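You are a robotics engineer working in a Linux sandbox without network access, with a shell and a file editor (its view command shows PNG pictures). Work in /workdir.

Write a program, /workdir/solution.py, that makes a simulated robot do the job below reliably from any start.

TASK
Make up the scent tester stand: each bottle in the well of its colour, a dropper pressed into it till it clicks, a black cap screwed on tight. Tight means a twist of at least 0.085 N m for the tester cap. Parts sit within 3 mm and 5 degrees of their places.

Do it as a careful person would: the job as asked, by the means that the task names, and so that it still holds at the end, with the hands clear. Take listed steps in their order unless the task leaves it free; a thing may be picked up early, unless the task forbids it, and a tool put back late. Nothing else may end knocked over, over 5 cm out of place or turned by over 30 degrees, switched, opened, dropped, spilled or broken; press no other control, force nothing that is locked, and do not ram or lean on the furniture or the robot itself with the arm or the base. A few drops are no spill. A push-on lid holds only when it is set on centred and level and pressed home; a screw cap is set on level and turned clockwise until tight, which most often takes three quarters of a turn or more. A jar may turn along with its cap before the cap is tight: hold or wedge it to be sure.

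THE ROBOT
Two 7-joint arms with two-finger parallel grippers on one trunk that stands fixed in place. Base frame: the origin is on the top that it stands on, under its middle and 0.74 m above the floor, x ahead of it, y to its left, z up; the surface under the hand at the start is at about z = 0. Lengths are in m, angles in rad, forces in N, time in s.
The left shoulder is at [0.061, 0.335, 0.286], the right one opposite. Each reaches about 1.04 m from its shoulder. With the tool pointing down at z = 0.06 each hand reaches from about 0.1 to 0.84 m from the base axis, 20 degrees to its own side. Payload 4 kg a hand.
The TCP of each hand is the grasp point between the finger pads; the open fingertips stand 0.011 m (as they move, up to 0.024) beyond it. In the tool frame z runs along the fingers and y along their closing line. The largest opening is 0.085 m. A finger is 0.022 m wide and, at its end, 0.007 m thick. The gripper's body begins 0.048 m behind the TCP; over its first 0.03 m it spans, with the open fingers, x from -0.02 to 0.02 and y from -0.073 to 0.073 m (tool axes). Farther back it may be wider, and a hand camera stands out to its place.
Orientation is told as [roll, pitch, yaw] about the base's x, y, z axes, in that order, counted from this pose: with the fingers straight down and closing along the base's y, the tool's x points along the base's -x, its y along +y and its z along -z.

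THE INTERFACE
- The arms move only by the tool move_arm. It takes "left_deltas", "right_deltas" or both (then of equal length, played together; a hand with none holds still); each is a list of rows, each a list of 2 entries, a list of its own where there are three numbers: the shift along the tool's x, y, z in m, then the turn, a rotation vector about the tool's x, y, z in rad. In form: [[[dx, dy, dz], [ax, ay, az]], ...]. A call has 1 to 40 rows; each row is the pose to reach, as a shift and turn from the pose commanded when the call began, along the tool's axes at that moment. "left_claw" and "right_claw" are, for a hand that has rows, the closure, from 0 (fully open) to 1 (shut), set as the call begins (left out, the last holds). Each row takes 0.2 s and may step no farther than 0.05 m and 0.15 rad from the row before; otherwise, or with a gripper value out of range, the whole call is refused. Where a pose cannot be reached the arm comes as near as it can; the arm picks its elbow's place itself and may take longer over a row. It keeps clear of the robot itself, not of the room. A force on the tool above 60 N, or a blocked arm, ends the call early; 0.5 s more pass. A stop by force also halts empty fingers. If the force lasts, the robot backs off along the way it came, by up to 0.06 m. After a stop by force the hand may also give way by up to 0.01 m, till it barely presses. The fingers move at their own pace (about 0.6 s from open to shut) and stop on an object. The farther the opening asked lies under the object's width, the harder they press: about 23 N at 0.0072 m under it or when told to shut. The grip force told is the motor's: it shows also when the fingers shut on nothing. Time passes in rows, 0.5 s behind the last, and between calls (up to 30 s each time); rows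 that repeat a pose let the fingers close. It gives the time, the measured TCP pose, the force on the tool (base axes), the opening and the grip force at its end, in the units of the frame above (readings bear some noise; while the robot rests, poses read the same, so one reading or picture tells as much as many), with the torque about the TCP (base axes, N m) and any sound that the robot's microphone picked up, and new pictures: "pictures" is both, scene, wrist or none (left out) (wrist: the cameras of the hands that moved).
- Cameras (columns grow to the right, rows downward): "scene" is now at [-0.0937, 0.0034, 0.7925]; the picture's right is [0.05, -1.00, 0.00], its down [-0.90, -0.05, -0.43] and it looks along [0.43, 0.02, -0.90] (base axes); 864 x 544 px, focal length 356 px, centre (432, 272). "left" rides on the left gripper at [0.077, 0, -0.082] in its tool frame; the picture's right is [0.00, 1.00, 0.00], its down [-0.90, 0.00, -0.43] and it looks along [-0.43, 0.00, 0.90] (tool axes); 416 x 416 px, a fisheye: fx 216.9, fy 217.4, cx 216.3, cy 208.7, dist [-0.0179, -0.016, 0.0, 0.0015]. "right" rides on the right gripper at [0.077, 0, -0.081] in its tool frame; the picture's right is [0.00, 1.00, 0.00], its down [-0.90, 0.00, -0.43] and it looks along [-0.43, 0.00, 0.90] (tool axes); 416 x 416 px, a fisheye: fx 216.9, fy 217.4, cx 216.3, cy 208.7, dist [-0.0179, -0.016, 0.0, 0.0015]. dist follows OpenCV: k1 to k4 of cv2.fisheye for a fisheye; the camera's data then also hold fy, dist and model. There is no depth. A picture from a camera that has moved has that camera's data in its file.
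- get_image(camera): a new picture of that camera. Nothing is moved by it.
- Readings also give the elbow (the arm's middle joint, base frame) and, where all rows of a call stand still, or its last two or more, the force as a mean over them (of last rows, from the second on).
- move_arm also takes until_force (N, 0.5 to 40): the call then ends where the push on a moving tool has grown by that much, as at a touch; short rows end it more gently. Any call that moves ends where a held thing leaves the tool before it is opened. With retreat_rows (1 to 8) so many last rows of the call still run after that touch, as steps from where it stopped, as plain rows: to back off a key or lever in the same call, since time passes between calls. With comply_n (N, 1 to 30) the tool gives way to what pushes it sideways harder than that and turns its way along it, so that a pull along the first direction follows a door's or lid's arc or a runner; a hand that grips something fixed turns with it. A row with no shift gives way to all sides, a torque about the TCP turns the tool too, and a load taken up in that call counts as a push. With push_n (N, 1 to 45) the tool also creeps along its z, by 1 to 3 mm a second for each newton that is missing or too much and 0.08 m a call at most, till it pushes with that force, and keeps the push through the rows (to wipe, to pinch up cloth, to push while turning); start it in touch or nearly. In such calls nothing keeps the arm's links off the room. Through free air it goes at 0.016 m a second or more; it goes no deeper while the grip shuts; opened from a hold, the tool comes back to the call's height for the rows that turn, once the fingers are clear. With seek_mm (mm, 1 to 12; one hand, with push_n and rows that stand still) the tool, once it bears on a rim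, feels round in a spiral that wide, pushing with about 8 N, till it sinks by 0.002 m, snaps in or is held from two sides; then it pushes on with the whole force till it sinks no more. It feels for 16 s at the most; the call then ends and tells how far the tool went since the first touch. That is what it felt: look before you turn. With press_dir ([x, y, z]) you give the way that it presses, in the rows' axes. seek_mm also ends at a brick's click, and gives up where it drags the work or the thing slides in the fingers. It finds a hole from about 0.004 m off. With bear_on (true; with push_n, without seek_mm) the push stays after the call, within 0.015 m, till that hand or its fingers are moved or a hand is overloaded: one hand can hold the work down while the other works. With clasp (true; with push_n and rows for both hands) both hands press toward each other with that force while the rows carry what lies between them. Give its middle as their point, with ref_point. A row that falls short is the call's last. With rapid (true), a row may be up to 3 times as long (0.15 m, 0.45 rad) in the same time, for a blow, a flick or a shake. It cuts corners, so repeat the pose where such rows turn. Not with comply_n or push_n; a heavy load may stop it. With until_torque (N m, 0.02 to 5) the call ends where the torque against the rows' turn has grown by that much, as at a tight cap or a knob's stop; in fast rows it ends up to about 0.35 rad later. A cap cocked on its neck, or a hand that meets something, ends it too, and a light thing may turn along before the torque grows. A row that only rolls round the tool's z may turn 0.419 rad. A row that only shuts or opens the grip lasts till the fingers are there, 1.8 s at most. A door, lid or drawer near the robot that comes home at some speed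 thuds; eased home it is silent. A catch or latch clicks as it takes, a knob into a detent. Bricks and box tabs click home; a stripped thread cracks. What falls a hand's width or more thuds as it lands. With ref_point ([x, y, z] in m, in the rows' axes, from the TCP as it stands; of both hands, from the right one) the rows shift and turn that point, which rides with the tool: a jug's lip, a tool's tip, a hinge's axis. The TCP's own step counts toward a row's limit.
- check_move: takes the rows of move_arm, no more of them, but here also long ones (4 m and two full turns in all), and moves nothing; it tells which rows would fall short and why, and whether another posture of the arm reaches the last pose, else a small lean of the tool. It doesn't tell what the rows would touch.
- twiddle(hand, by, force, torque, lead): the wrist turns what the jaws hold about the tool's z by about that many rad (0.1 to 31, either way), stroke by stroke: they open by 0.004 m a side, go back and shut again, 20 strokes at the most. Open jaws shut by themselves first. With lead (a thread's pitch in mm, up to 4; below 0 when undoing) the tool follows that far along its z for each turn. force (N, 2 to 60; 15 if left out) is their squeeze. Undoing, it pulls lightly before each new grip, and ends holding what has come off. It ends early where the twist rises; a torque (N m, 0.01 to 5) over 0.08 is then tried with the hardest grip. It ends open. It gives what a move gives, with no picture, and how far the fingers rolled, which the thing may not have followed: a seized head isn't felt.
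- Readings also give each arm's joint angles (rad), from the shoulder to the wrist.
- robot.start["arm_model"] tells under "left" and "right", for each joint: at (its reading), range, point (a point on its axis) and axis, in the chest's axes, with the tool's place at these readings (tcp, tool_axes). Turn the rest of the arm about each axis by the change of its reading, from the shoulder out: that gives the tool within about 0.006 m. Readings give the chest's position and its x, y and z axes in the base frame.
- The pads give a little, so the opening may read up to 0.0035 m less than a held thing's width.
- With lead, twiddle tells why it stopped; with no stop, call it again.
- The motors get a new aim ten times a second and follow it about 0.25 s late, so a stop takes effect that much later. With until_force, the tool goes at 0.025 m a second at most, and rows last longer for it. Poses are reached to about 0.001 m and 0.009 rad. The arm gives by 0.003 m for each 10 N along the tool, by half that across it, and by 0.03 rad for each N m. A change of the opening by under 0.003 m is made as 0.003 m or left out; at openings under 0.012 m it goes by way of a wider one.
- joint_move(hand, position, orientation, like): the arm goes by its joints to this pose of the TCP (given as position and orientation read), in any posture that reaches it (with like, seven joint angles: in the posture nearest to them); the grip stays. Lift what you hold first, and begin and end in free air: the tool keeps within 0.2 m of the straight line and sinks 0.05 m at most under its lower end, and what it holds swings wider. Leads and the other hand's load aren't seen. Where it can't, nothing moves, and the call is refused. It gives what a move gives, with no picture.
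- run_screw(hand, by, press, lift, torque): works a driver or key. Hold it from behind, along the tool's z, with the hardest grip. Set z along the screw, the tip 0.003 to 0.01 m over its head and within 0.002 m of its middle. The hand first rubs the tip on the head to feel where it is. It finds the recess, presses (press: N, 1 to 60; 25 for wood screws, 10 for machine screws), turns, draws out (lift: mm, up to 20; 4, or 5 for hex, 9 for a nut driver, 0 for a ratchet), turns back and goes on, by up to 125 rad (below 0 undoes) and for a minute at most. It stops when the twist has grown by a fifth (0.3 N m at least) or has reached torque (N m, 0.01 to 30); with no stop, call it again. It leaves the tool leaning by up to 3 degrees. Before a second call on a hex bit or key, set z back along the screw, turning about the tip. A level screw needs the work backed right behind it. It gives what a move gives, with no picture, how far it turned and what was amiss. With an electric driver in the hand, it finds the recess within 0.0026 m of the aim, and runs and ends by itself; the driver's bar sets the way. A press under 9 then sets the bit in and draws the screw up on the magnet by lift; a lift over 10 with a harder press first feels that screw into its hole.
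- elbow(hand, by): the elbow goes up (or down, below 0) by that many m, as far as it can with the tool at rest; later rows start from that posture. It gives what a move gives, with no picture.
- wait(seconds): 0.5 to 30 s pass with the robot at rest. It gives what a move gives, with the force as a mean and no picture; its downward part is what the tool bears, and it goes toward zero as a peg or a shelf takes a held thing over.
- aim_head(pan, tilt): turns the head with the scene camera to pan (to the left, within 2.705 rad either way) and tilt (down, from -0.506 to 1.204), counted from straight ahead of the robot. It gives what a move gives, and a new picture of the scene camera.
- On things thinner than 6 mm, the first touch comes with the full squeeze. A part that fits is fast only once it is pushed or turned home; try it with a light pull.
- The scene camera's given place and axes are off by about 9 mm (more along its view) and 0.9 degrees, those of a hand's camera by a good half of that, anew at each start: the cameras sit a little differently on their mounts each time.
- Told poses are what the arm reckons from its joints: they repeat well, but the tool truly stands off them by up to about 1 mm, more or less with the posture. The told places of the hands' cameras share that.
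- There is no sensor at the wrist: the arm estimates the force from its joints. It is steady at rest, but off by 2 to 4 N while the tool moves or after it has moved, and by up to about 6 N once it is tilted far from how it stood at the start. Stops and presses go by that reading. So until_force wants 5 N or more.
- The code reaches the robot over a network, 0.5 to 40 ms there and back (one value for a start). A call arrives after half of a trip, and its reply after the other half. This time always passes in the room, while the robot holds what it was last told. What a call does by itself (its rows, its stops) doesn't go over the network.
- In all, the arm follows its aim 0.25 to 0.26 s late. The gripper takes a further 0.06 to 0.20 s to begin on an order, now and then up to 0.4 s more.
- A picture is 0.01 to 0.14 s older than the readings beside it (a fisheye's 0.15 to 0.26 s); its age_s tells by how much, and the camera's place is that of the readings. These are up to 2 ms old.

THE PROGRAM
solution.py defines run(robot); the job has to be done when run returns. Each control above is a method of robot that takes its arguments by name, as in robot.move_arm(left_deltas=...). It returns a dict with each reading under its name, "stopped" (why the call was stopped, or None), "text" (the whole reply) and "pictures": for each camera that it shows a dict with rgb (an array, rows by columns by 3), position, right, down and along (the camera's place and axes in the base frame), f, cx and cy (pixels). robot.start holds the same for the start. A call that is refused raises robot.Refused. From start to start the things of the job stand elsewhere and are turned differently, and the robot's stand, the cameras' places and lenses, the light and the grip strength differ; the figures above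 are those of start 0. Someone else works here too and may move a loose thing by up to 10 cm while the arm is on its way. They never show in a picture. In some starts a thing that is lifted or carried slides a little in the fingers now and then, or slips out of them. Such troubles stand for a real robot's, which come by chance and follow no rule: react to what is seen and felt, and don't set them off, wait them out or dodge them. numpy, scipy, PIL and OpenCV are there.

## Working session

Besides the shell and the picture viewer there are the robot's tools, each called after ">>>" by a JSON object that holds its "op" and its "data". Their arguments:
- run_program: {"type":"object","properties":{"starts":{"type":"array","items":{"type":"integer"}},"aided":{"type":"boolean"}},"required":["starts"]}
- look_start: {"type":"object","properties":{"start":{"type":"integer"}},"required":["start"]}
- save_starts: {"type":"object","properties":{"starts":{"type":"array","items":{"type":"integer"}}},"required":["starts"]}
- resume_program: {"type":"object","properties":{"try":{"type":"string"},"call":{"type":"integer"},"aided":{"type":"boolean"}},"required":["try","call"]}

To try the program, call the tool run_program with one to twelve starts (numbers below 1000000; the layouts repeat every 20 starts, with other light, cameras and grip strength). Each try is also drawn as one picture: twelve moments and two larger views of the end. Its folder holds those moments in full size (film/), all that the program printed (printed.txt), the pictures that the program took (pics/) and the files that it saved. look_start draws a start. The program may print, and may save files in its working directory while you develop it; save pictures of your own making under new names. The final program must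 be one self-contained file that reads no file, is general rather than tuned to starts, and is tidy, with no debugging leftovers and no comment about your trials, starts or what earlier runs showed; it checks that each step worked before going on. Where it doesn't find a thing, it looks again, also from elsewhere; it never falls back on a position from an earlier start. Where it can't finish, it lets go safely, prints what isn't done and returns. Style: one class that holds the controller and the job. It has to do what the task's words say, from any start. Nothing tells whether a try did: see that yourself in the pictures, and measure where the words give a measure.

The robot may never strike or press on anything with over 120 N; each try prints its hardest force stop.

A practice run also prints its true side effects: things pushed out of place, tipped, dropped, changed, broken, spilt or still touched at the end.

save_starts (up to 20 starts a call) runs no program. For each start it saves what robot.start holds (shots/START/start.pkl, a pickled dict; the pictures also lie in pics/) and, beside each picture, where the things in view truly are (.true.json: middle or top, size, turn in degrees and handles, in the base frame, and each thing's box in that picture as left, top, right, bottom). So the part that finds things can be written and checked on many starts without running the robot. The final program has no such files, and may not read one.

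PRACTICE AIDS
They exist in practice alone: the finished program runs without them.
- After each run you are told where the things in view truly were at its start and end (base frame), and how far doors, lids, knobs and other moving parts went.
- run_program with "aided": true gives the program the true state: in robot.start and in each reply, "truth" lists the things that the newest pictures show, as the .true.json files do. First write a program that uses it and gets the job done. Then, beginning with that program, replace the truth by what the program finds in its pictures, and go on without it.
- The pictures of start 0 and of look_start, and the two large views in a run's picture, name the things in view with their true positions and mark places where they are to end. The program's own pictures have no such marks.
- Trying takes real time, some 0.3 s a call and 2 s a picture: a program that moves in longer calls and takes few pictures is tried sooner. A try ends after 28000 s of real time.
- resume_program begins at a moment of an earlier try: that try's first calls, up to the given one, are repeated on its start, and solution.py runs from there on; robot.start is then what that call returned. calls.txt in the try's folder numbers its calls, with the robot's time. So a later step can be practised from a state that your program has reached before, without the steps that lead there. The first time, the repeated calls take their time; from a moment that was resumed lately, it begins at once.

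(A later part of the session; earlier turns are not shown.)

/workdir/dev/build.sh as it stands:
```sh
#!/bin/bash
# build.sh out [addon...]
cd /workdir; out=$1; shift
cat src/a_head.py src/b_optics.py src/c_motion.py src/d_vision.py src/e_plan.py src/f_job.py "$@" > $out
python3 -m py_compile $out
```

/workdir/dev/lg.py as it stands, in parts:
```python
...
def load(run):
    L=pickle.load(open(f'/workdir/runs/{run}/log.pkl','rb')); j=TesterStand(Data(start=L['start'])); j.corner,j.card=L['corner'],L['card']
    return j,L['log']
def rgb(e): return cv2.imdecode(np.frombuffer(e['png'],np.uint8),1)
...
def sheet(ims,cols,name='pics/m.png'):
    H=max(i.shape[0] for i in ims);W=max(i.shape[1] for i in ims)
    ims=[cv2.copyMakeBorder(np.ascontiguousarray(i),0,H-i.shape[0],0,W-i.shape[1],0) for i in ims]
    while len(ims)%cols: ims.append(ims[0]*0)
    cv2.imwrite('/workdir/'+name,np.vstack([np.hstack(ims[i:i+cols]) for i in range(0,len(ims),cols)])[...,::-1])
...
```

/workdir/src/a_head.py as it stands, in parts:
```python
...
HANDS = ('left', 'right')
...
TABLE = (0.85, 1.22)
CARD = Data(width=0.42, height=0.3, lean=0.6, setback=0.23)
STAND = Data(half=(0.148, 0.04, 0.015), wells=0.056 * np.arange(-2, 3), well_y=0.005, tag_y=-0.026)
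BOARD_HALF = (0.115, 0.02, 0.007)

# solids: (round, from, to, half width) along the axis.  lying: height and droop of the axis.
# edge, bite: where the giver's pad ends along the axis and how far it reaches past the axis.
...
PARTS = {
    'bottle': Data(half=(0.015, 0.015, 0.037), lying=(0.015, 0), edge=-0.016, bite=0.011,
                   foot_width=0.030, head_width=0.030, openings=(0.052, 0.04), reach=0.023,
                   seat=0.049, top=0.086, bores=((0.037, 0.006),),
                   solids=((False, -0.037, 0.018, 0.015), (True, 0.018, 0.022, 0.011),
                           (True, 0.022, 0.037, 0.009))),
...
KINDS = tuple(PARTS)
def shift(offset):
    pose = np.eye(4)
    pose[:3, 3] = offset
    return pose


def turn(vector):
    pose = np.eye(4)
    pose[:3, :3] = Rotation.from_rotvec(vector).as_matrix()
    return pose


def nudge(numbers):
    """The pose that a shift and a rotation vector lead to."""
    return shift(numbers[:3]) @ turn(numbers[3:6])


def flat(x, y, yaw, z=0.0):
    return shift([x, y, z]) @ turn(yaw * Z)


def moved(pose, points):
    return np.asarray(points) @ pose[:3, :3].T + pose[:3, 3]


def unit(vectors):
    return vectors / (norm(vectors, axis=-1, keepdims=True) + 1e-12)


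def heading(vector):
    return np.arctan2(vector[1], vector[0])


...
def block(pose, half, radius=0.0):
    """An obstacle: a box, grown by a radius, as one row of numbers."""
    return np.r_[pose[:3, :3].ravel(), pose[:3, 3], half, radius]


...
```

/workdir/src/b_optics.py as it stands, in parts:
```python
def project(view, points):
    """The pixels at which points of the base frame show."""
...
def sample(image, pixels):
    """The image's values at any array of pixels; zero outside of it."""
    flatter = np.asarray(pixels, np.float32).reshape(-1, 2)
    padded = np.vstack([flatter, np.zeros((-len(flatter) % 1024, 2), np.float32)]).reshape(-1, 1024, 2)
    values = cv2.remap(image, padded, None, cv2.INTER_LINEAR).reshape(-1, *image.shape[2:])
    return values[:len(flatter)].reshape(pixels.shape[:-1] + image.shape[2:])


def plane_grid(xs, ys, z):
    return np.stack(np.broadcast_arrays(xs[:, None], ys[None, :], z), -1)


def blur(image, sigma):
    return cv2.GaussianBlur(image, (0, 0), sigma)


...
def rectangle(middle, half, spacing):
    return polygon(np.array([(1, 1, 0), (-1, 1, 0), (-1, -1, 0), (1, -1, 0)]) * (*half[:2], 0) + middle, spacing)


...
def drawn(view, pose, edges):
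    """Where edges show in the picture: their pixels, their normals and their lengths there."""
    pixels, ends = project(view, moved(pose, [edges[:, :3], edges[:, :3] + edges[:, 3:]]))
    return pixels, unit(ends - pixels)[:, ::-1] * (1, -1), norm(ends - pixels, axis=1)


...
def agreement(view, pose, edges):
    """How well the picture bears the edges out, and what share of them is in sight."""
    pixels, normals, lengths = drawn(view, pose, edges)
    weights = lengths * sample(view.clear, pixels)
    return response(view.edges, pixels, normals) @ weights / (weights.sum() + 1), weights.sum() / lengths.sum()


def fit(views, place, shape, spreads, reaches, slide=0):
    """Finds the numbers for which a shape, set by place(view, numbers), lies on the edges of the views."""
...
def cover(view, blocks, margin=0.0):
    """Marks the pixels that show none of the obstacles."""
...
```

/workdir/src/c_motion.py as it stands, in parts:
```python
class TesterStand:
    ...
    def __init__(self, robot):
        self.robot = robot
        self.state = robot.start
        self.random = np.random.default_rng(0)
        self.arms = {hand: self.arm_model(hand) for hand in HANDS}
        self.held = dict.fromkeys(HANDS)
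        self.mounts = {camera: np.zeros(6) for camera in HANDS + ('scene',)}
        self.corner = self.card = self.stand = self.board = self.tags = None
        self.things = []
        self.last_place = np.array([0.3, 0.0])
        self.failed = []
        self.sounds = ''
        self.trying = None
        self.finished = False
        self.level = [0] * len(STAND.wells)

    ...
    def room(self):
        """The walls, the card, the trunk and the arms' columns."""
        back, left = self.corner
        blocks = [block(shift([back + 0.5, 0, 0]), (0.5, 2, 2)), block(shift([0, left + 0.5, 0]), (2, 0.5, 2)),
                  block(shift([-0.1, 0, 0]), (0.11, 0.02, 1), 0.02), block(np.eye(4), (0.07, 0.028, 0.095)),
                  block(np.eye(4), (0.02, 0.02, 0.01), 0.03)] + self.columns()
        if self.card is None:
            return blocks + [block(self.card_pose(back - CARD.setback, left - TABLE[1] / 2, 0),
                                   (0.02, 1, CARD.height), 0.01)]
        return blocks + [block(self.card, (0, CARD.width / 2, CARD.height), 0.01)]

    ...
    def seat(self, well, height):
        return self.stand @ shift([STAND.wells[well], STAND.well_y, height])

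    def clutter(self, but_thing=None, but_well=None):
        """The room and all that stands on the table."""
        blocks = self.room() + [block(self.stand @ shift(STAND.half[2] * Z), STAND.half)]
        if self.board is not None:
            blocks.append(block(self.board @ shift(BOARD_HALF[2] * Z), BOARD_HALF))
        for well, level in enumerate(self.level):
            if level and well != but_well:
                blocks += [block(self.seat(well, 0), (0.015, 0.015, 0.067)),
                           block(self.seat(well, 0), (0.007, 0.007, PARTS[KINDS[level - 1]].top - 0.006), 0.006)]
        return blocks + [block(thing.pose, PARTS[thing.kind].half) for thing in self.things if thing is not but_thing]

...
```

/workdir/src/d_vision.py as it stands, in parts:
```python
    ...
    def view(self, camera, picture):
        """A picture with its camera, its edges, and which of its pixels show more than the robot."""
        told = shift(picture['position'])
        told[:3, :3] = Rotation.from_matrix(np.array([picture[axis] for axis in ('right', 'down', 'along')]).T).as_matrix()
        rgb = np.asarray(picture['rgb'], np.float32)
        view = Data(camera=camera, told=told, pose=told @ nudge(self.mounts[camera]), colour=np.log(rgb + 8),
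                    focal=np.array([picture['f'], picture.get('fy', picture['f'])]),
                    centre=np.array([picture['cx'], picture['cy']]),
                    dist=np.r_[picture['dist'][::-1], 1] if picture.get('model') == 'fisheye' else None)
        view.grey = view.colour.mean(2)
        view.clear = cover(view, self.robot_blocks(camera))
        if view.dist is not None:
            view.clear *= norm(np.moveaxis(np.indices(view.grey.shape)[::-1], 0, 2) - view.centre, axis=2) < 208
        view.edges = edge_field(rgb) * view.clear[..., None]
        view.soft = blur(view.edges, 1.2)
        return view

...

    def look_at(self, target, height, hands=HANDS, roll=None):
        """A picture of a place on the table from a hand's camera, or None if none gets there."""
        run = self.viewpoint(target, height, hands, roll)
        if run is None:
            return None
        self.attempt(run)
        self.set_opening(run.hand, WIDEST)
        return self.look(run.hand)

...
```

View /workdir/pics/m.png

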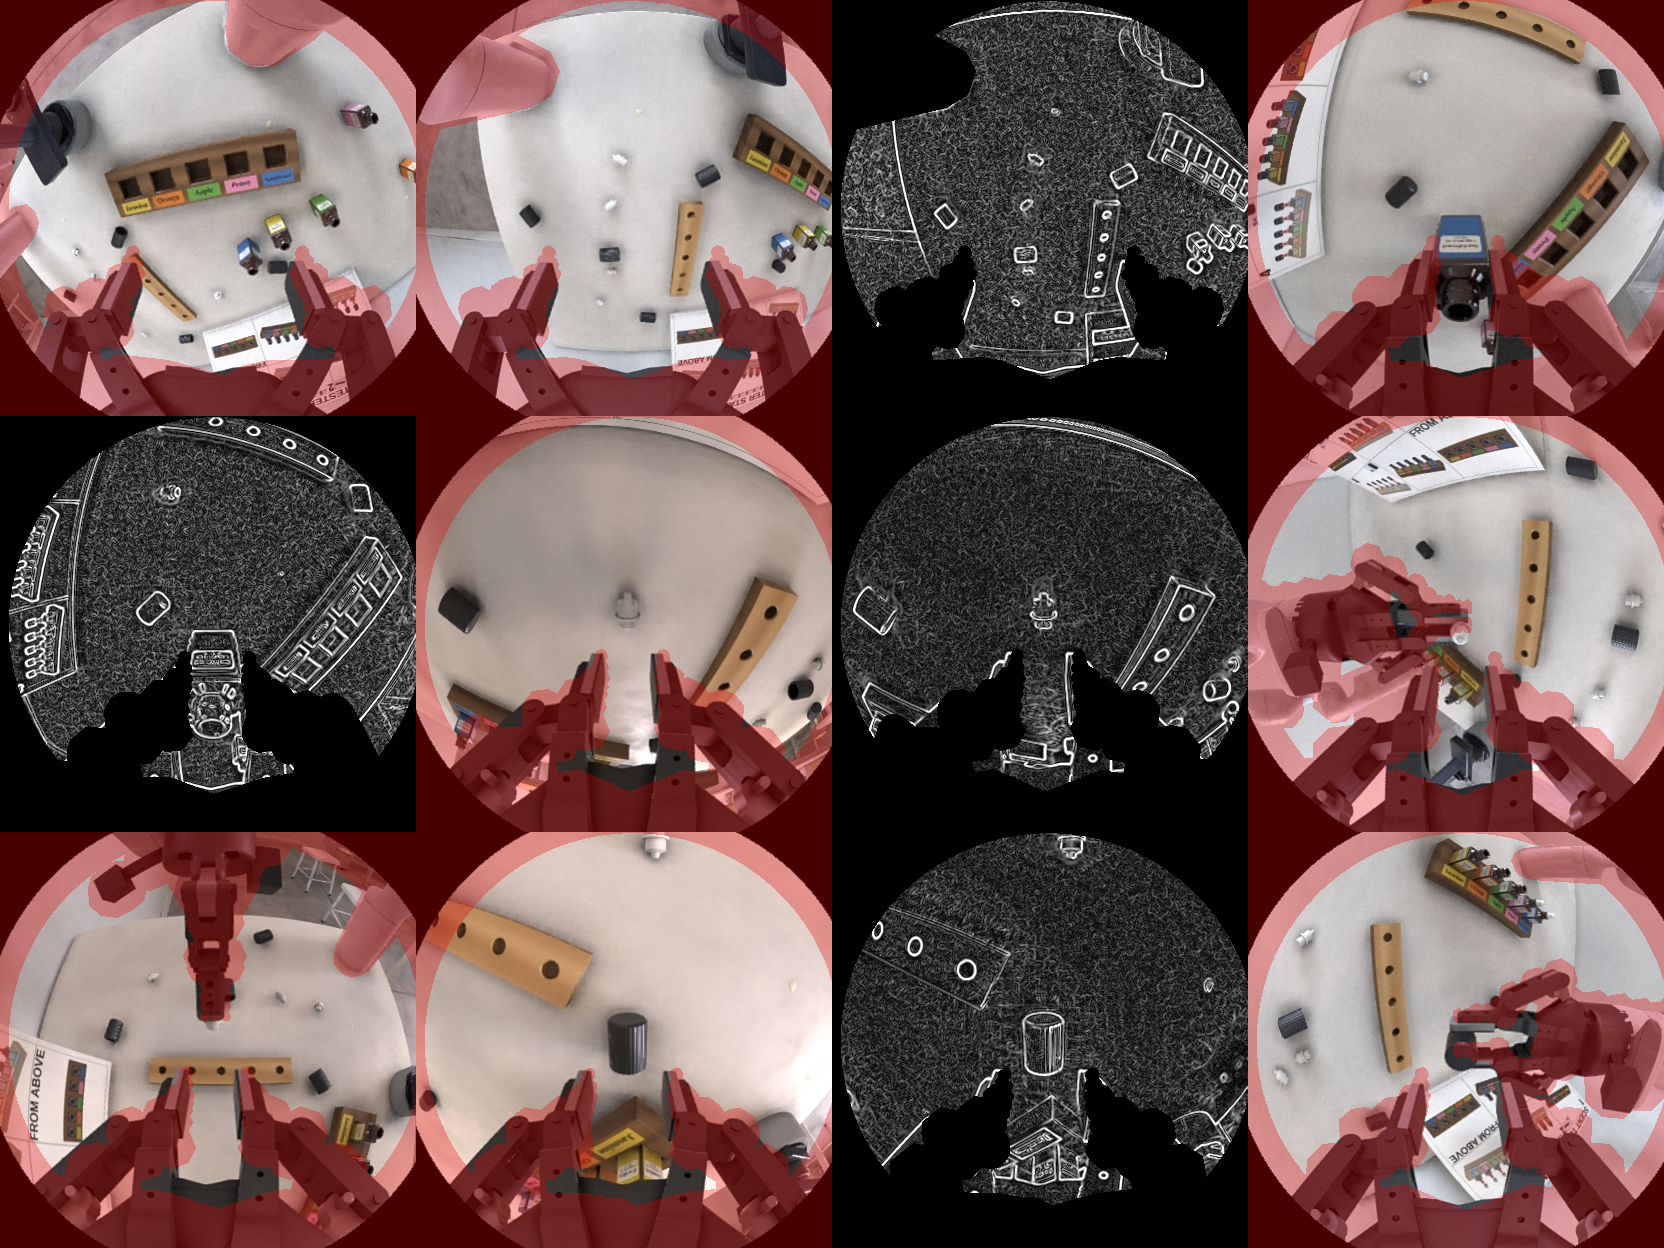

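```bash
cd /workdir && cat >> src/b_optics.py <<'E'


def rays(view):
    """The direction in which each pixel of a fisheye looks."""
    offsets = (np.dstack(np.indices(view.grey.shape)[::-1]) - view.centre) / view.focal
    angles = np.linspace(0, 1.5, 100)
    angle = np.interp(norm(offsets, axis=2), angles * np.polyval(view.dist, angles ** 2), angles)[..., None]
    return np.dstack([unit(offsets) * np.sin(angle), np.cos(angle)]) @ view.pose[:3, :3].T


def tones(colour, table):
    """How each pixel's colour differs from that of the bare table around it."""
    level = np.median(colour[table > 0], axis=0) if table.any() else np.zeros(3)
    tone = colour - level.astype(np.float32)
    for darkest in (0.8, 0.4):
        bare = table * (tone.mean(2) > -darkest) * (np.ptp(tone, axis=2) < darkest / 2)
        small = cv2.resize(np.dstack([tone * bare[..., None], bare]), None, fx=0.25, fy=0.25, interpolation=cv2.INTER_AREA)
        small = cv2.resize(blur(small, 4) + 0.05 * blur(small, 12), colour.shape[1::-1])
        tone = tone - small[..., :3] / (small[..., 3:] + 1e-3)
    return tone


def fixture_edges(fixture):
    """The edges on the top of the stand or the board."""
    top = 2 * fixture.half[2]
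    return np.vstack([rectangle(top * Z, fixture.half, 0.004)]
                     + [rectangle((x, y, top), half, 0.004) for x, y, half, _ in fixture.marks[:fixture.edged]])


def fixture_pattern(fixture, step):
    """How the stand or the board looks from above, on a square grid round its middle."""
    places = step * np.arange(-40, 41)
    pattern = np.zeros((len(places), len(places)), np.float32)
    for x, y, half, value in [(0, 0, fixture.half, 1)] + fixture.marks:
        pattern[np.ix_(np.abs(places - x) < half[0], np.abs(places - y) < half[1])] = value
    return pattern
E
python3 - <<'E'
p='/workdir/src/a_head.py'; s=open(p).read()
a=s.index("STAND = Data"); b=s.index("# solids")
s=s[:a]+'''WELLS = [(0.056 * index, 0.005) for index in range(-2, 3)]
TAGS = [(x, -0.026) for x, _ in WELLS]

# contrast: the weights on red, green and blue that make it stand out from the table by about 1.
# marks: (x, y, half size, contrast) on its top; the first few of them (edged) have sharp edges.
STAND = Data(half=(0.148, 0.04, 0.015), contrast=(-0.3, -0.3, -0.3), edged=len(TAGS),
             marks=[(*tag, (0.024, 0.01), 0.4) for tag in TAGS] + [(*well, (0.016, 0.016), 1.5) for well in WELLS])
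BOARD = Data(half=(0.115, 0.02, 0.007), contrast=(1.5, 0, -1.5), edged=0, marks=[])

'''+s[b:]
open(p,'w').write(s)
import glob
for p in glob.glob('/workdir/src/[c-f]*.py'):
    s=open(p).read()
    s=s.replace('[STAND.wells[well], STAND.well_y, height]','[*WELLS[well], height]').replace('STAND.wells','WELLS').replace('BOARD_HALF','BOARD.half')
    open(p,'w').write(s)
p='/workdir/src/d_vision.py'; s=open(p).read()
s=s.replace("view.clear *= norm(np.moveaxis(np.indices(view.grey.shape)[::-1], 0, 2) - view.centre, axis=2) < 208","view.clear *= rays(view) @ view.pose[:3, 2] > 0.52")
a=s.index("    def look_at")
s=s[:a]+'''    def shade(self, view):
        """Marks where a hand's view shows the open table, and how its colours differ from the table's."""
        view.pose = view.told @ nudge(self.mounts[view.camera])
        sight, eye = rays(view), view.pose[:3, 3]
        ground = eye[:2] + sight[..., :2] * eye[2] / np.maximum(-sight[..., 2:], 1e-3)
        on_table = (np.abs(ground - self.corner + np.array(TABLE) / 2) < np.array(TABLE) / 2 - 0.015).all(2)
        view.table = view.clear * on_table * cover(view, self.room()[2:], 0.006)
        view.tone = tones(view.colour, view.table)

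    def locate(self, fixture, views):
        """Searches the views for the stand or the board; gives its pose, or None."""
        step, edges = 0.004, fixture_edges(fixture)
        grid = plane_grid(*[edge - np.arange(0, size, step)[::-1] for edge, size in zip(self.corner, TABLE)],
                          2 * fixture.half[2])
        total = weight = 0
        for view in views:
            seen = view.table * (1 if fixture is STAND else cover(view, self.stand_blocks(), 0.008))
            pixels = project(view, grid)
            trust = sample(seen, pixels) * np.float32(0.3 / norm(grid - view.pose[:3, 3], axis=2)) ** 6
            total = total + trust * sample(view.tone @ np.float32(fixture.contrast), pixels).clip(0, 1.5)
            weight = weight + trust
        contrast, seen = total / (weight + 1e-3), weight / (weight + 1e-3)
        pattern, best, pose = fixture_pattern(fixture, step), 0, None
        for degrees in range(0, 360, 3):
            turned = cv2.warpAffine(pattern, cv2.getRotationMatrix2D((40, 40), degrees, 1), pattern.shape)
            gain = (2 * cv2.filter2D(contrast, -1, turned, borderType=cv2.BORDER_CONSTANT)
                    - cv2.filter2D(seen, -1, turned ** 2, borderType=cv2.BORDER_CONSTANT)) / (pattern ** 2).sum()
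            if gain.max() > best:
                best, pose = gain.max(), flat(*grid.reshape(-1, 3)[gain.argmax(), :2], np.radians(degrees))
        self.gain = best
        return pose if best > 0.3 else None

    def stand_blocks(self, but_well=None):
        """The stand and what has been set into it."""
        blocks = [block(self.stand @ shift(STAND.half[2] * Z), STAND.half)]
        for well, level in enumerate(self.level):
            if level and well != but_well:
                blocks += [block(self.seat(well, 0.0335), (0.015, 0.015, 0.0335)),
                           block(self.seat(well, 0.07), (0.007, 0.007, PARTS[KINDS[level - 1]].top - 0.076), 0.006)]
        return blocks

    def calibrate(self, hand, views):
        """Finds how the hand's camera truly sits on its mount, from views of the stand."""
        def place(view, numbers):
            return view.pose @ inv(view.told @ nudge(numbers)) @ self.stand @ flat(*numbers[6:])

        edges = fixture_edges(STAND)
        numbers = fit(views, place, lambda view, pose: edges, [0.008] * 3 + [0.015] * 3 + [0.02] * 3,
                      (4, 3, 2, 1.5, 1.5), slide=18)
        self.quality = [agreement(view, place(view, numbers), edges) for view in views]
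        self.mounts[hand], self.stand = numbers[:6], self.stand @ flat(*numbers[6:])

'''+s[a:]
open(p,'w').write(s)
p='/workdir/src/c_motion.py'; s=open(p).read()
a=s.index("        blocks = self.room() + [block(self.stand"); b=s.index("        return blocks + [block(thing.pose")
s=s[:a]+'''        blocks = self.room() + self.stand_blocks(but_well)
        if self.board is not None:
            blocks.append(block(self.board @ shift(BOARD.half[2] * Z), BOARD.half))
'''+s[b:]
s=s.replace('''block(shift([-0.1, 0, 0]), (0.11, 0.02, 1), 0.02), block(np.eye(4), (0.07, 0.028, 0.095)),
                  block(np.eye(4), (0.02, 0.02, 0.01), 0.03)]''','''block(shift([-0.1, 0, 0.5]), (0.11, 0.02, 0.5), 0.02), block(shift(0.0475 * Z), (0.07, 0.028, 0.0475)),
                  block(np.eye(4), (0.02, 0.02, 0.01), 0.03)]''')
s=s.replace("return blocks + [block(self.card, (0, CARD.width / 2, CARD.height), 0.01)]","return blocks + [block(self.card @ shift(CARD.height / 2 * Z), (0, CARD.width / 2, CARD.height / 2), 0.01)]")
open(p,'w').write(s)
E
dev/build.sh dev/sol.py && cd dev && cat > t_cal.py <<'E'
from lg import *
import time
np.set_printoptions(precision=2,suppress=True,linewidth=170)
def bearings(run,verbose=False):
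    j,L=load(run); V=[view(j,e) for e in L if e['tag']=='look_at'][:14]
    t=time.time()
    for v in V[:6]: j.shade(v)
    j.stand=j.locate(STAND,V[:6]); g=j.gain; j.board=j.locate(BOARD,V[:6])
    st=[t for e in L for t in e['truth'] or [] if 'stand' in t['name']]
    if verbose: print(run,'t %.1f'%(time.time()-t),'gain',g,j.gain,j.stand[:2,3]*1e3,np.degrees(heading(j.stand[:3,0])),st and (st[0]['centre'],st[0]['yaw']),'board',j.board[:2,3]*1e3,np.degrees(heading(j.board[:3,0])))
    for h in HANDS:
        t=time.time(); j.calibrate(h,[v for v in V[6:] if v.camera==h])
        if verbose: print('  ',h,'t %.1f'%(time.time()-t),j.mounts[h]*1e3,j.stand[:2,3]*1e3,'%.2f'%np.degrees(heading(j.stand[:3,0])),np.array(j.quality).T.tolist().__repr__()[:0],np.array(j.quality).T.ravel())
    return j,L,V
def draw(v,pose,edges,im=None,s=2,col=(255,0,0)):
    if im is None: im=cv2.resize(v.rgb,None,fx=s,fy=s,interpolation=cv2.INTER_CUBIC)
    for u in (drawn(v,pose,edges)[0]+.5)*s-.5:
        if 0<=u[0]<im.shape[1]-1 and 0<=u[1]<im.shape[0]-1: im[int(round(u[1])),int(round(u[0]))]=col
    return im
if __name__=='__main__':
    ims=[]
    for r in sys.argv[1:]:
        j,L,V=bearings(r,True)
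        for v in (V[7],):
            j.shade(v); im=draw(v,j.stand,fixture_edges(STAND),col=(0,255,255)); ims.append(draw(v,j.board,fixture_edges(BOARD),im))
    sheet(ims,2)
E
python3 t_cal.py 011_start{0,1,15,19}
```

```text
Traceback (most recent call last):
  File "/workdir/dev/t_cal.py", line 23, in <module>
    j,L,V=bearings(r,True)
          ~~~~~~~~^^^^^^^^
  File "/workdir/dev/t_cal.py", line 8, in bearings
    j.stand=j.locate(STAND,V[:6]); g=j.gain; j.board=j.locate(BOARD,V[:6])
                                                     ~~~~~~~~^^^^^^^^^^^^^
  File "/workdir/dev/sol.py", line 740, in locate
    seen = view.table * (1 if fixture is STAND else cover(view, self.stand_blocks(), 0.008))
                                                                ~~~~~~~~~~~~~~~~~^^
  File "/workdir/dev/sol.py", line 758, in stand_blocks
    blocks = [block(self.stand @ shift(STAND.half[2] * Z), STAND.half)]
                    ~~~~~~~~~~~^~~~~~~~~~~~~~~~~~~~~~~~~~
ValueError: matmul: Input operand 0 does not have enough dimensions (has 0, gufunc core with signature (n?,k),(k,m?)->(n?,m?) requires 1)
```

View /workdir/pics/m.png

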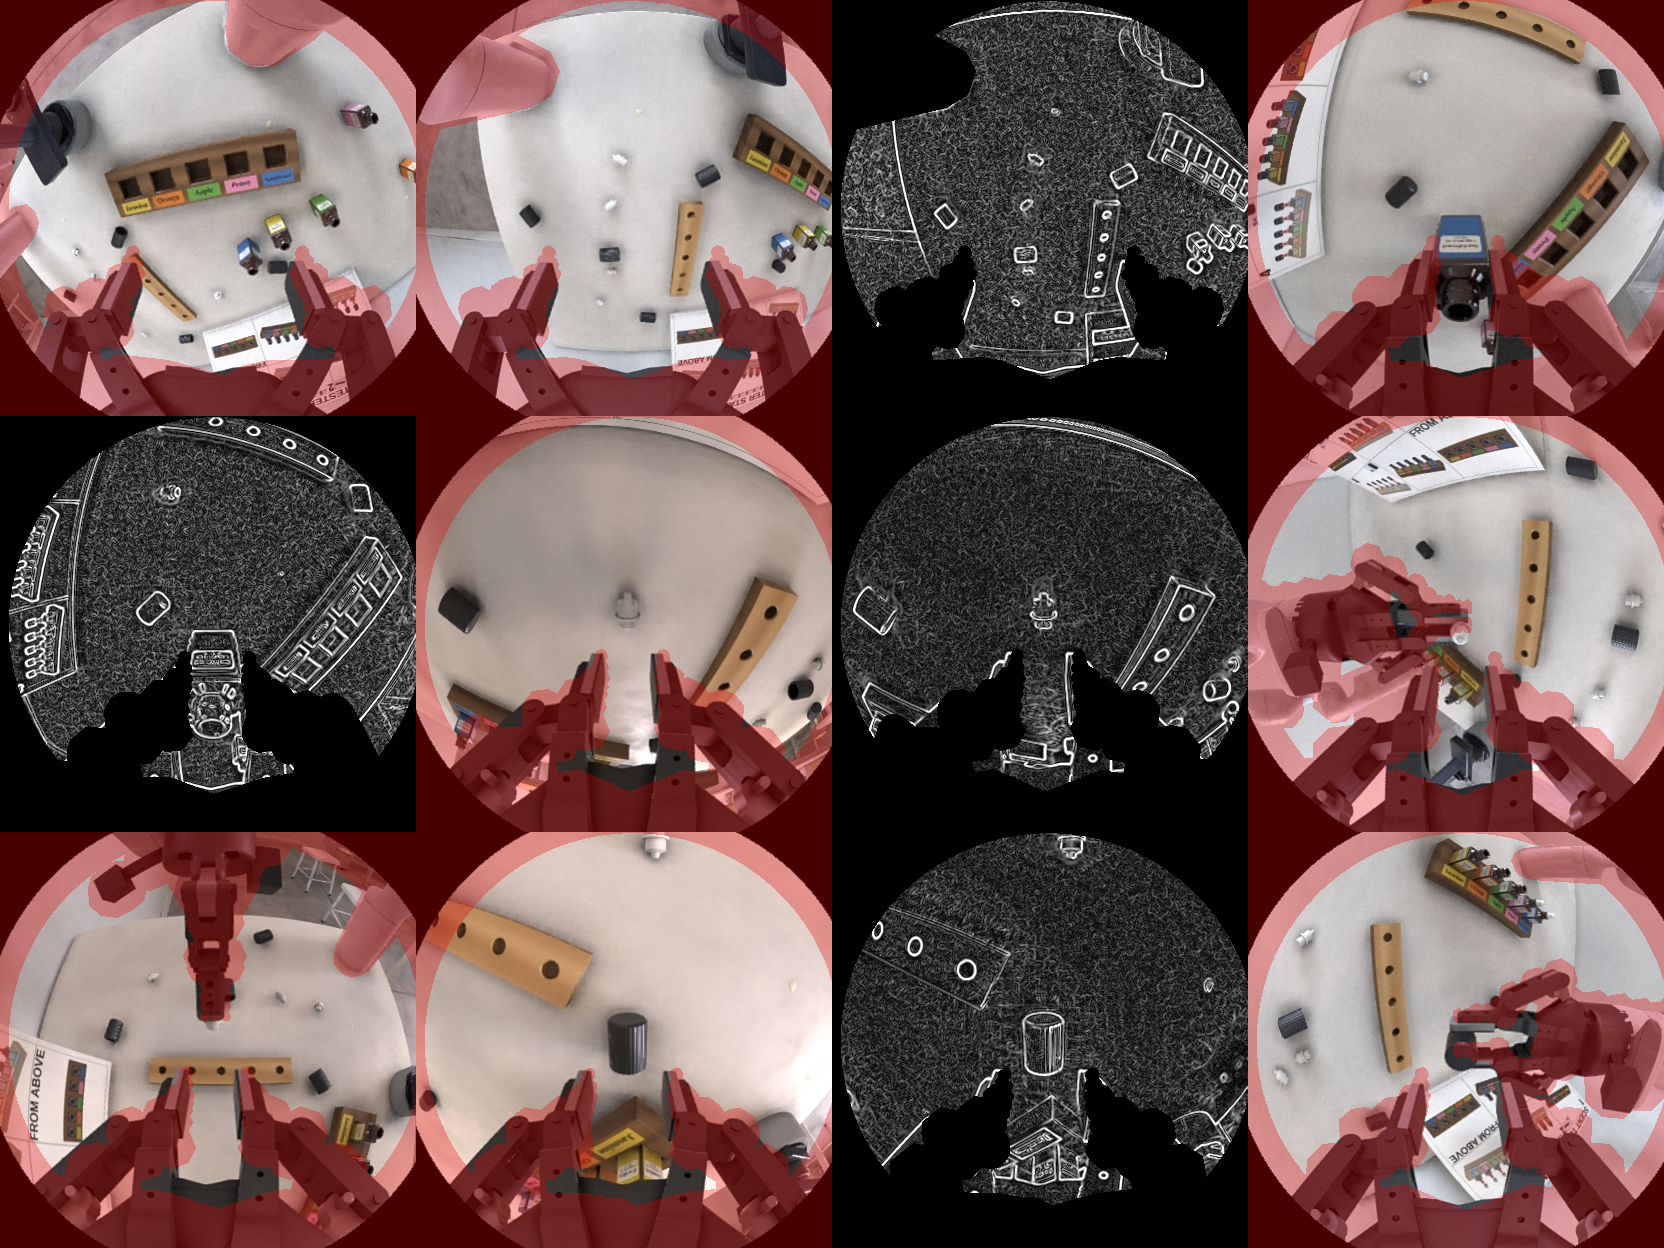

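```bash
cd /workdir/dev && python3 - <<'E'
from lg import *
j,L=load('011_start0'); ims=[]
V=[view(j,L[i]) for i in (2,3,4,5)]
for v in V:
    j.shade(v); im=v.rgb.copy(); m=v.table==0; im[m]=im[m]*0.7+(70,0,0); ims+= [im,np.uint8(np.clip(180+v.tone*100,0,255))]
print(j.locate(STAND,V),j.gain)
sheet(ims,4)
E
```

```text
None 0.26830527
```

View /workdir/pics/m.png

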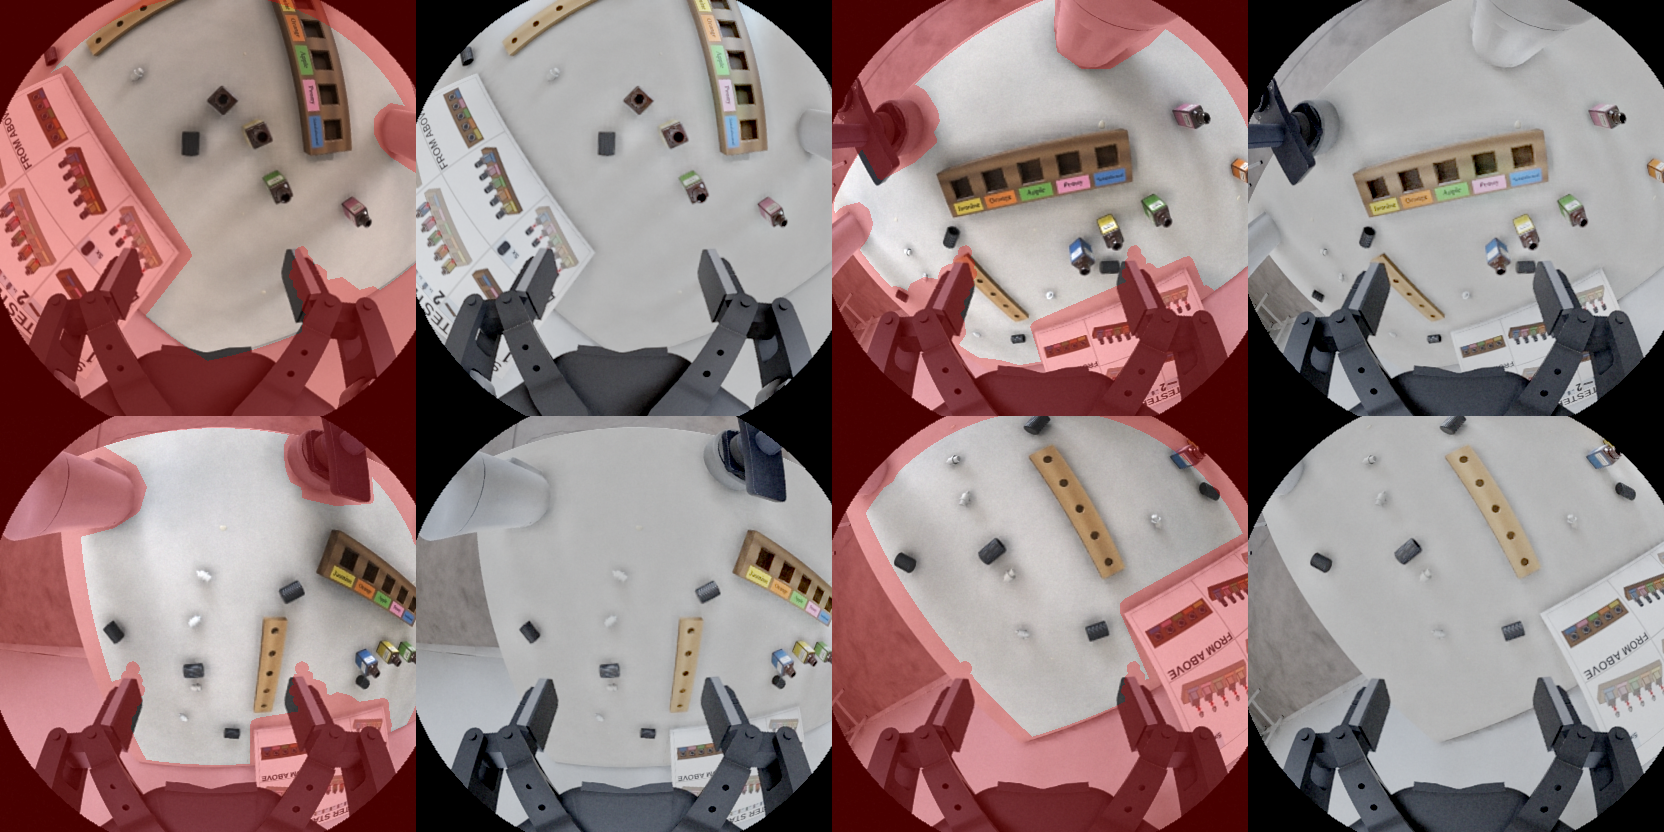

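```bash
cd /workdir/dev && python3 - <<'E'
from lg import *
np.set_printoptions(precision=2,suppress=True,linewidth=170)
for r in ('011_start0','011_start1','011_start15','011_start19'):
    j,L=load(r); st=[t for e in L for t in e['truth'] or [] if 'stand' in t['name']][0]; P=flat(*st['centre'][:2],np.radians(st['yaw']))
    for i in (6,11):
        v=view(j,L[i]); j.shade(v)
        def at(x,y,h):
            g=plane_grid(x+np.linspace(-h[0],h[0],9),y+np.linspace(-h[1],h[1],9),.03).reshape(-1,3); return np.median(sample(v.tone,project(v,moved(P,g))),0)
        print(r,i,'wood',at(0,.03,(.13,.004)),'well',at(0,.005,(.01,.01)),'tags',*[at(*t,(.02,.005)) for t in TAGS])
E
```

```text
011_start0 6 wood [-0.29 -0.51 -0.74] well [-1.06 -1.19 -1.32] tags [ 0.22  0.18 -0.45] [ 0.31 -0.11 -0.53] [-0.27  0.15 -0.4 ] [0.23 0.05 0.18] [-0.56 -0.18  0.2 ]
011_start0 11 wood [-0.27 -0.46 -0.65] well [-0.9  -1.   -1.15] tags [ 0.22  0.16 -0.55] [ 0.22 -0.12 -0.56] [-0.31  0.18 -0.42] [0.1  0.07 0.11] [-0.54 -0.14  0.25]
011_start1 6 wood [-0.19 -0.35 -0.45] well [-0.73 -0.89 -1.01] tags [ 0.15  0.06 -0.71] [ 0.24 -0.2  -0.75] [-0.3   0.07 -0.44] [0.2  0.07 0.19] [-0.4  -0.07  0.25]
011_start1 11 wood [ 0.08 -0.09 -0.31] well [-0.89 -1.06 -1.13] tags [-0.08 -0.17 -0.89] [ 0.19 -0.27 -0.88] [-0.38 -0.05 -0.6 ] [ 0.16 -0.03  0.09] [-0.59 -0.22  0.1 ]
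011_start15 6 wood [-0.39 -0.61 -0.84] well [-1.41 -1.6  -1.8 ] tags [ 0.37  0.29 -0.45] [ 0.28 -0.15 -0.75] [-0.26  0.1  -0.49] [0.13 0.01 0.04] [-0.49 -0.13  0.19]
011_start15 11 wood [-0.23 -0.41 -0.65] well [-1.22 -1.31 -1.36] tags [ 0.47  0.41 -0.4 ] [ 0.42 -0.02 -0.63] [-0.28  0.16 -0.4 ] [0.2  0.1  0.19] [-0.38 -0.05  0.24]
011_start19 6 wood [-0.27 -0.48 -0.74] well [-1.11 -1.2  -1.27] tags [ 0.26  0.2  -0.59] [ 0.44 -0.04 -0.68] [-0.1   0.33 -0.26] [0.3  0.13 0.22] [-0.42 -0.06  0.32]
011_start19 11 wood [-0.22 -0.32 -0.42] well [-0.93 -0.91 -0.8 ] tags [ 0.28  0.27 -0.36] [ 0.41  0.03 -0.48] [-0.07  0.36 -0.11] [0.36 0.21 0.39] [-0.39  0.    0.39]
```

```bash
cd /workdir && python3 - <<'E'
p='/workdir/src/a_head.py'; s=open(p).read()
s=s.replace("contrast=(-0.3, -0.3, -0.3)","contrast=(0, -1.1, -1.1)").replace("(0.024, 0.01), 0.4)","(0.024, 0.01), 0.3)").replace("(0.016, 0.016), 1.5)","(0.016, 0.016), 2)")
open(p,'w').write(s)
p='/workdir/src/d_vision.py'; s=open(p).read()
s=s.replace(".clip(0, 1.5)",".clip(0, pattern.max())").replace("step, edges = 0.004, fixture_edges(fixture)","step = 0.004\n        pattern = fixture_pattern(fixture, step)").replace("pattern, best, pose = fixture_pattern(fixture, step), 0, None","best, pose = 0, None")
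s=s.replace('''        return pose if best > 0.3 else None
''','''        if best < 0.2:
            return None
        view = max(views, key=lambda view: agreement(view, pose, fixture_edges(fixture))[1]
                   - 2 * norm(view.pose[:3, 3] - pose[:3, 3]))
        fits = [self.align(fixture, view, pose @ turn(angle * Z), 6) for angle in (0, np.pi)]
        self.fits = fits
        return max(fits, key=lambda found: found.score).pose

    @staticmethod
    def align(fixture, view, pose, slide):
        """Fits the stand or the board to a view, starting from a pose that is off by a few pixels."""
        edges = fixture_edges(fixture)
        pose = pose @ flat(*fit([view], lambda view, numbers: pose @ flat(*numbers), lambda view, pose: edges,
                                (0.01, 0.01, 0.05), (4, 3, 2, 1.5), slide))
        score, share = agreement(view, pose, edges)
        return Data(pose=pose, score=score, share=share)
''')
s=s.replace("        self.gain = best\n","        self.gain = best\n        self.fits = []\n")
open(p,'w').write(s)
p='/workdir/dev/t_cal.py'; s=open(p).read()
s=s.replace("g=j.gain;","g=(round(j.gain,2),[round(f.score,2) for f in j.fits]);").replace("g,j.gain,","g,(round(j.gain,2),[round(f.score,2) for f in j.fits]),")
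open(p,'w').write(s)
E
dev/build.sh dev/sol.py && cd dev && python3 t_cal.py 011_start{0,1,15,19}
```

```text
011_start0 t 1.6 gain (np.float32(1.09), [np.float64(0.77), np.float64(0.35)]) (np.float32(0.37), [np.float64(0.46), np.float64(0.46)]) [204.5  145.48] 72.54072973764842 ([0.199, 0.154, 0.015], 72.0) board [379.37 -75.17] 0.6375567482153152
   left t 0.1 [ 3.59 -0.72 -4.59 -2.24 -2.73 -1.95] [199.48 153.34] 71.80  [0.91 1.01 0.91 0.98 1.   1.   1.   1.  ]
   right t 0.1 [ 2.84 -6.24 -1.21  4.31  1.51  7.34] [198.98 153.18] 72.06  [1.03 1.07 1.   1.12 1.   0.99 1.   0.99]
011_start1 t 1.6 gain (np.float32(0.99), [np.float64(0.75), np.float64(0.36)]) (np.float32(0.43), [np.float64(0.69), np.float64(0.69)]) [300.12  24.28] -63.70255969039532 ([0.305, 0.031, 0.015], -64.0) board [ 375.04 -267.81] 179.48651538826286
   left t 0.1 [ 2.68  3.91  4.36 -8.51  0.87  3.56] [305.47  31.04] -63.85  [0.83 0.92 0.8  0.84 1.   1.   1.   1.  ]
   right t 0.1 [-2.74  4.41  3.73 -6.33 -8.9  -4.33] [304.98  31.62] -63.79  [0.9  0.93 0.9  1.04 1.   1.   1.   1.  ]
011_start15 t 1.6 gain (np.float32(1.25), [np.float64(0.13), np.float64(0.61)]) (np.float32(0.44), [np.float64(0.64), np.float64(0.64)]) [264.76 231.59] -176.24192578830488 ([0.261, 0.231, 0.015], -178.0) board [ 383.21 -167.53] 0.6785239605603711
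   left t 0.1 [-6.24  0.64  1.52  0.25 -2.26 -4.74] [261.68 231.02] -177.46  [1.07 1.12 1.   1.03 1.   1.   1.   1.  ]
   right t 0.1 [ 0.04  2.25  4.49  1.11  1.45 -1.93] [262.64 231.27] -177.21  [0.94 0.98 0.89 0.97 1.   1.   1.   1.  ]
011_start19 t 1.5 gain (np.float32(0.96), [np.float64(0.47), np.float64(0.25)]) (np.float32(0.45), [np.float64(0.62), np.float64(0.62)]) [253.32 -72.37] -4.543864098161921 ([0.258, -0.045, 0.015], 176.0) board [ 290.31 -169.71] -179.17557322378644
   left t 0.1 [ 1.11  0.46  3.62 -2.1  -2.63  0.31] [255.43 -68.93] -4.48  [0.44 0.48 0.46 0.54 1.   1.   1.   0.99]
   right t 0.1 [  0.68   5.03 -10.07  11.65   5.43   5.19] [257.2  -50.12] -4.18  [0.36 0.13 0.4  0.44 1.   1.   1.   1.  ]
```

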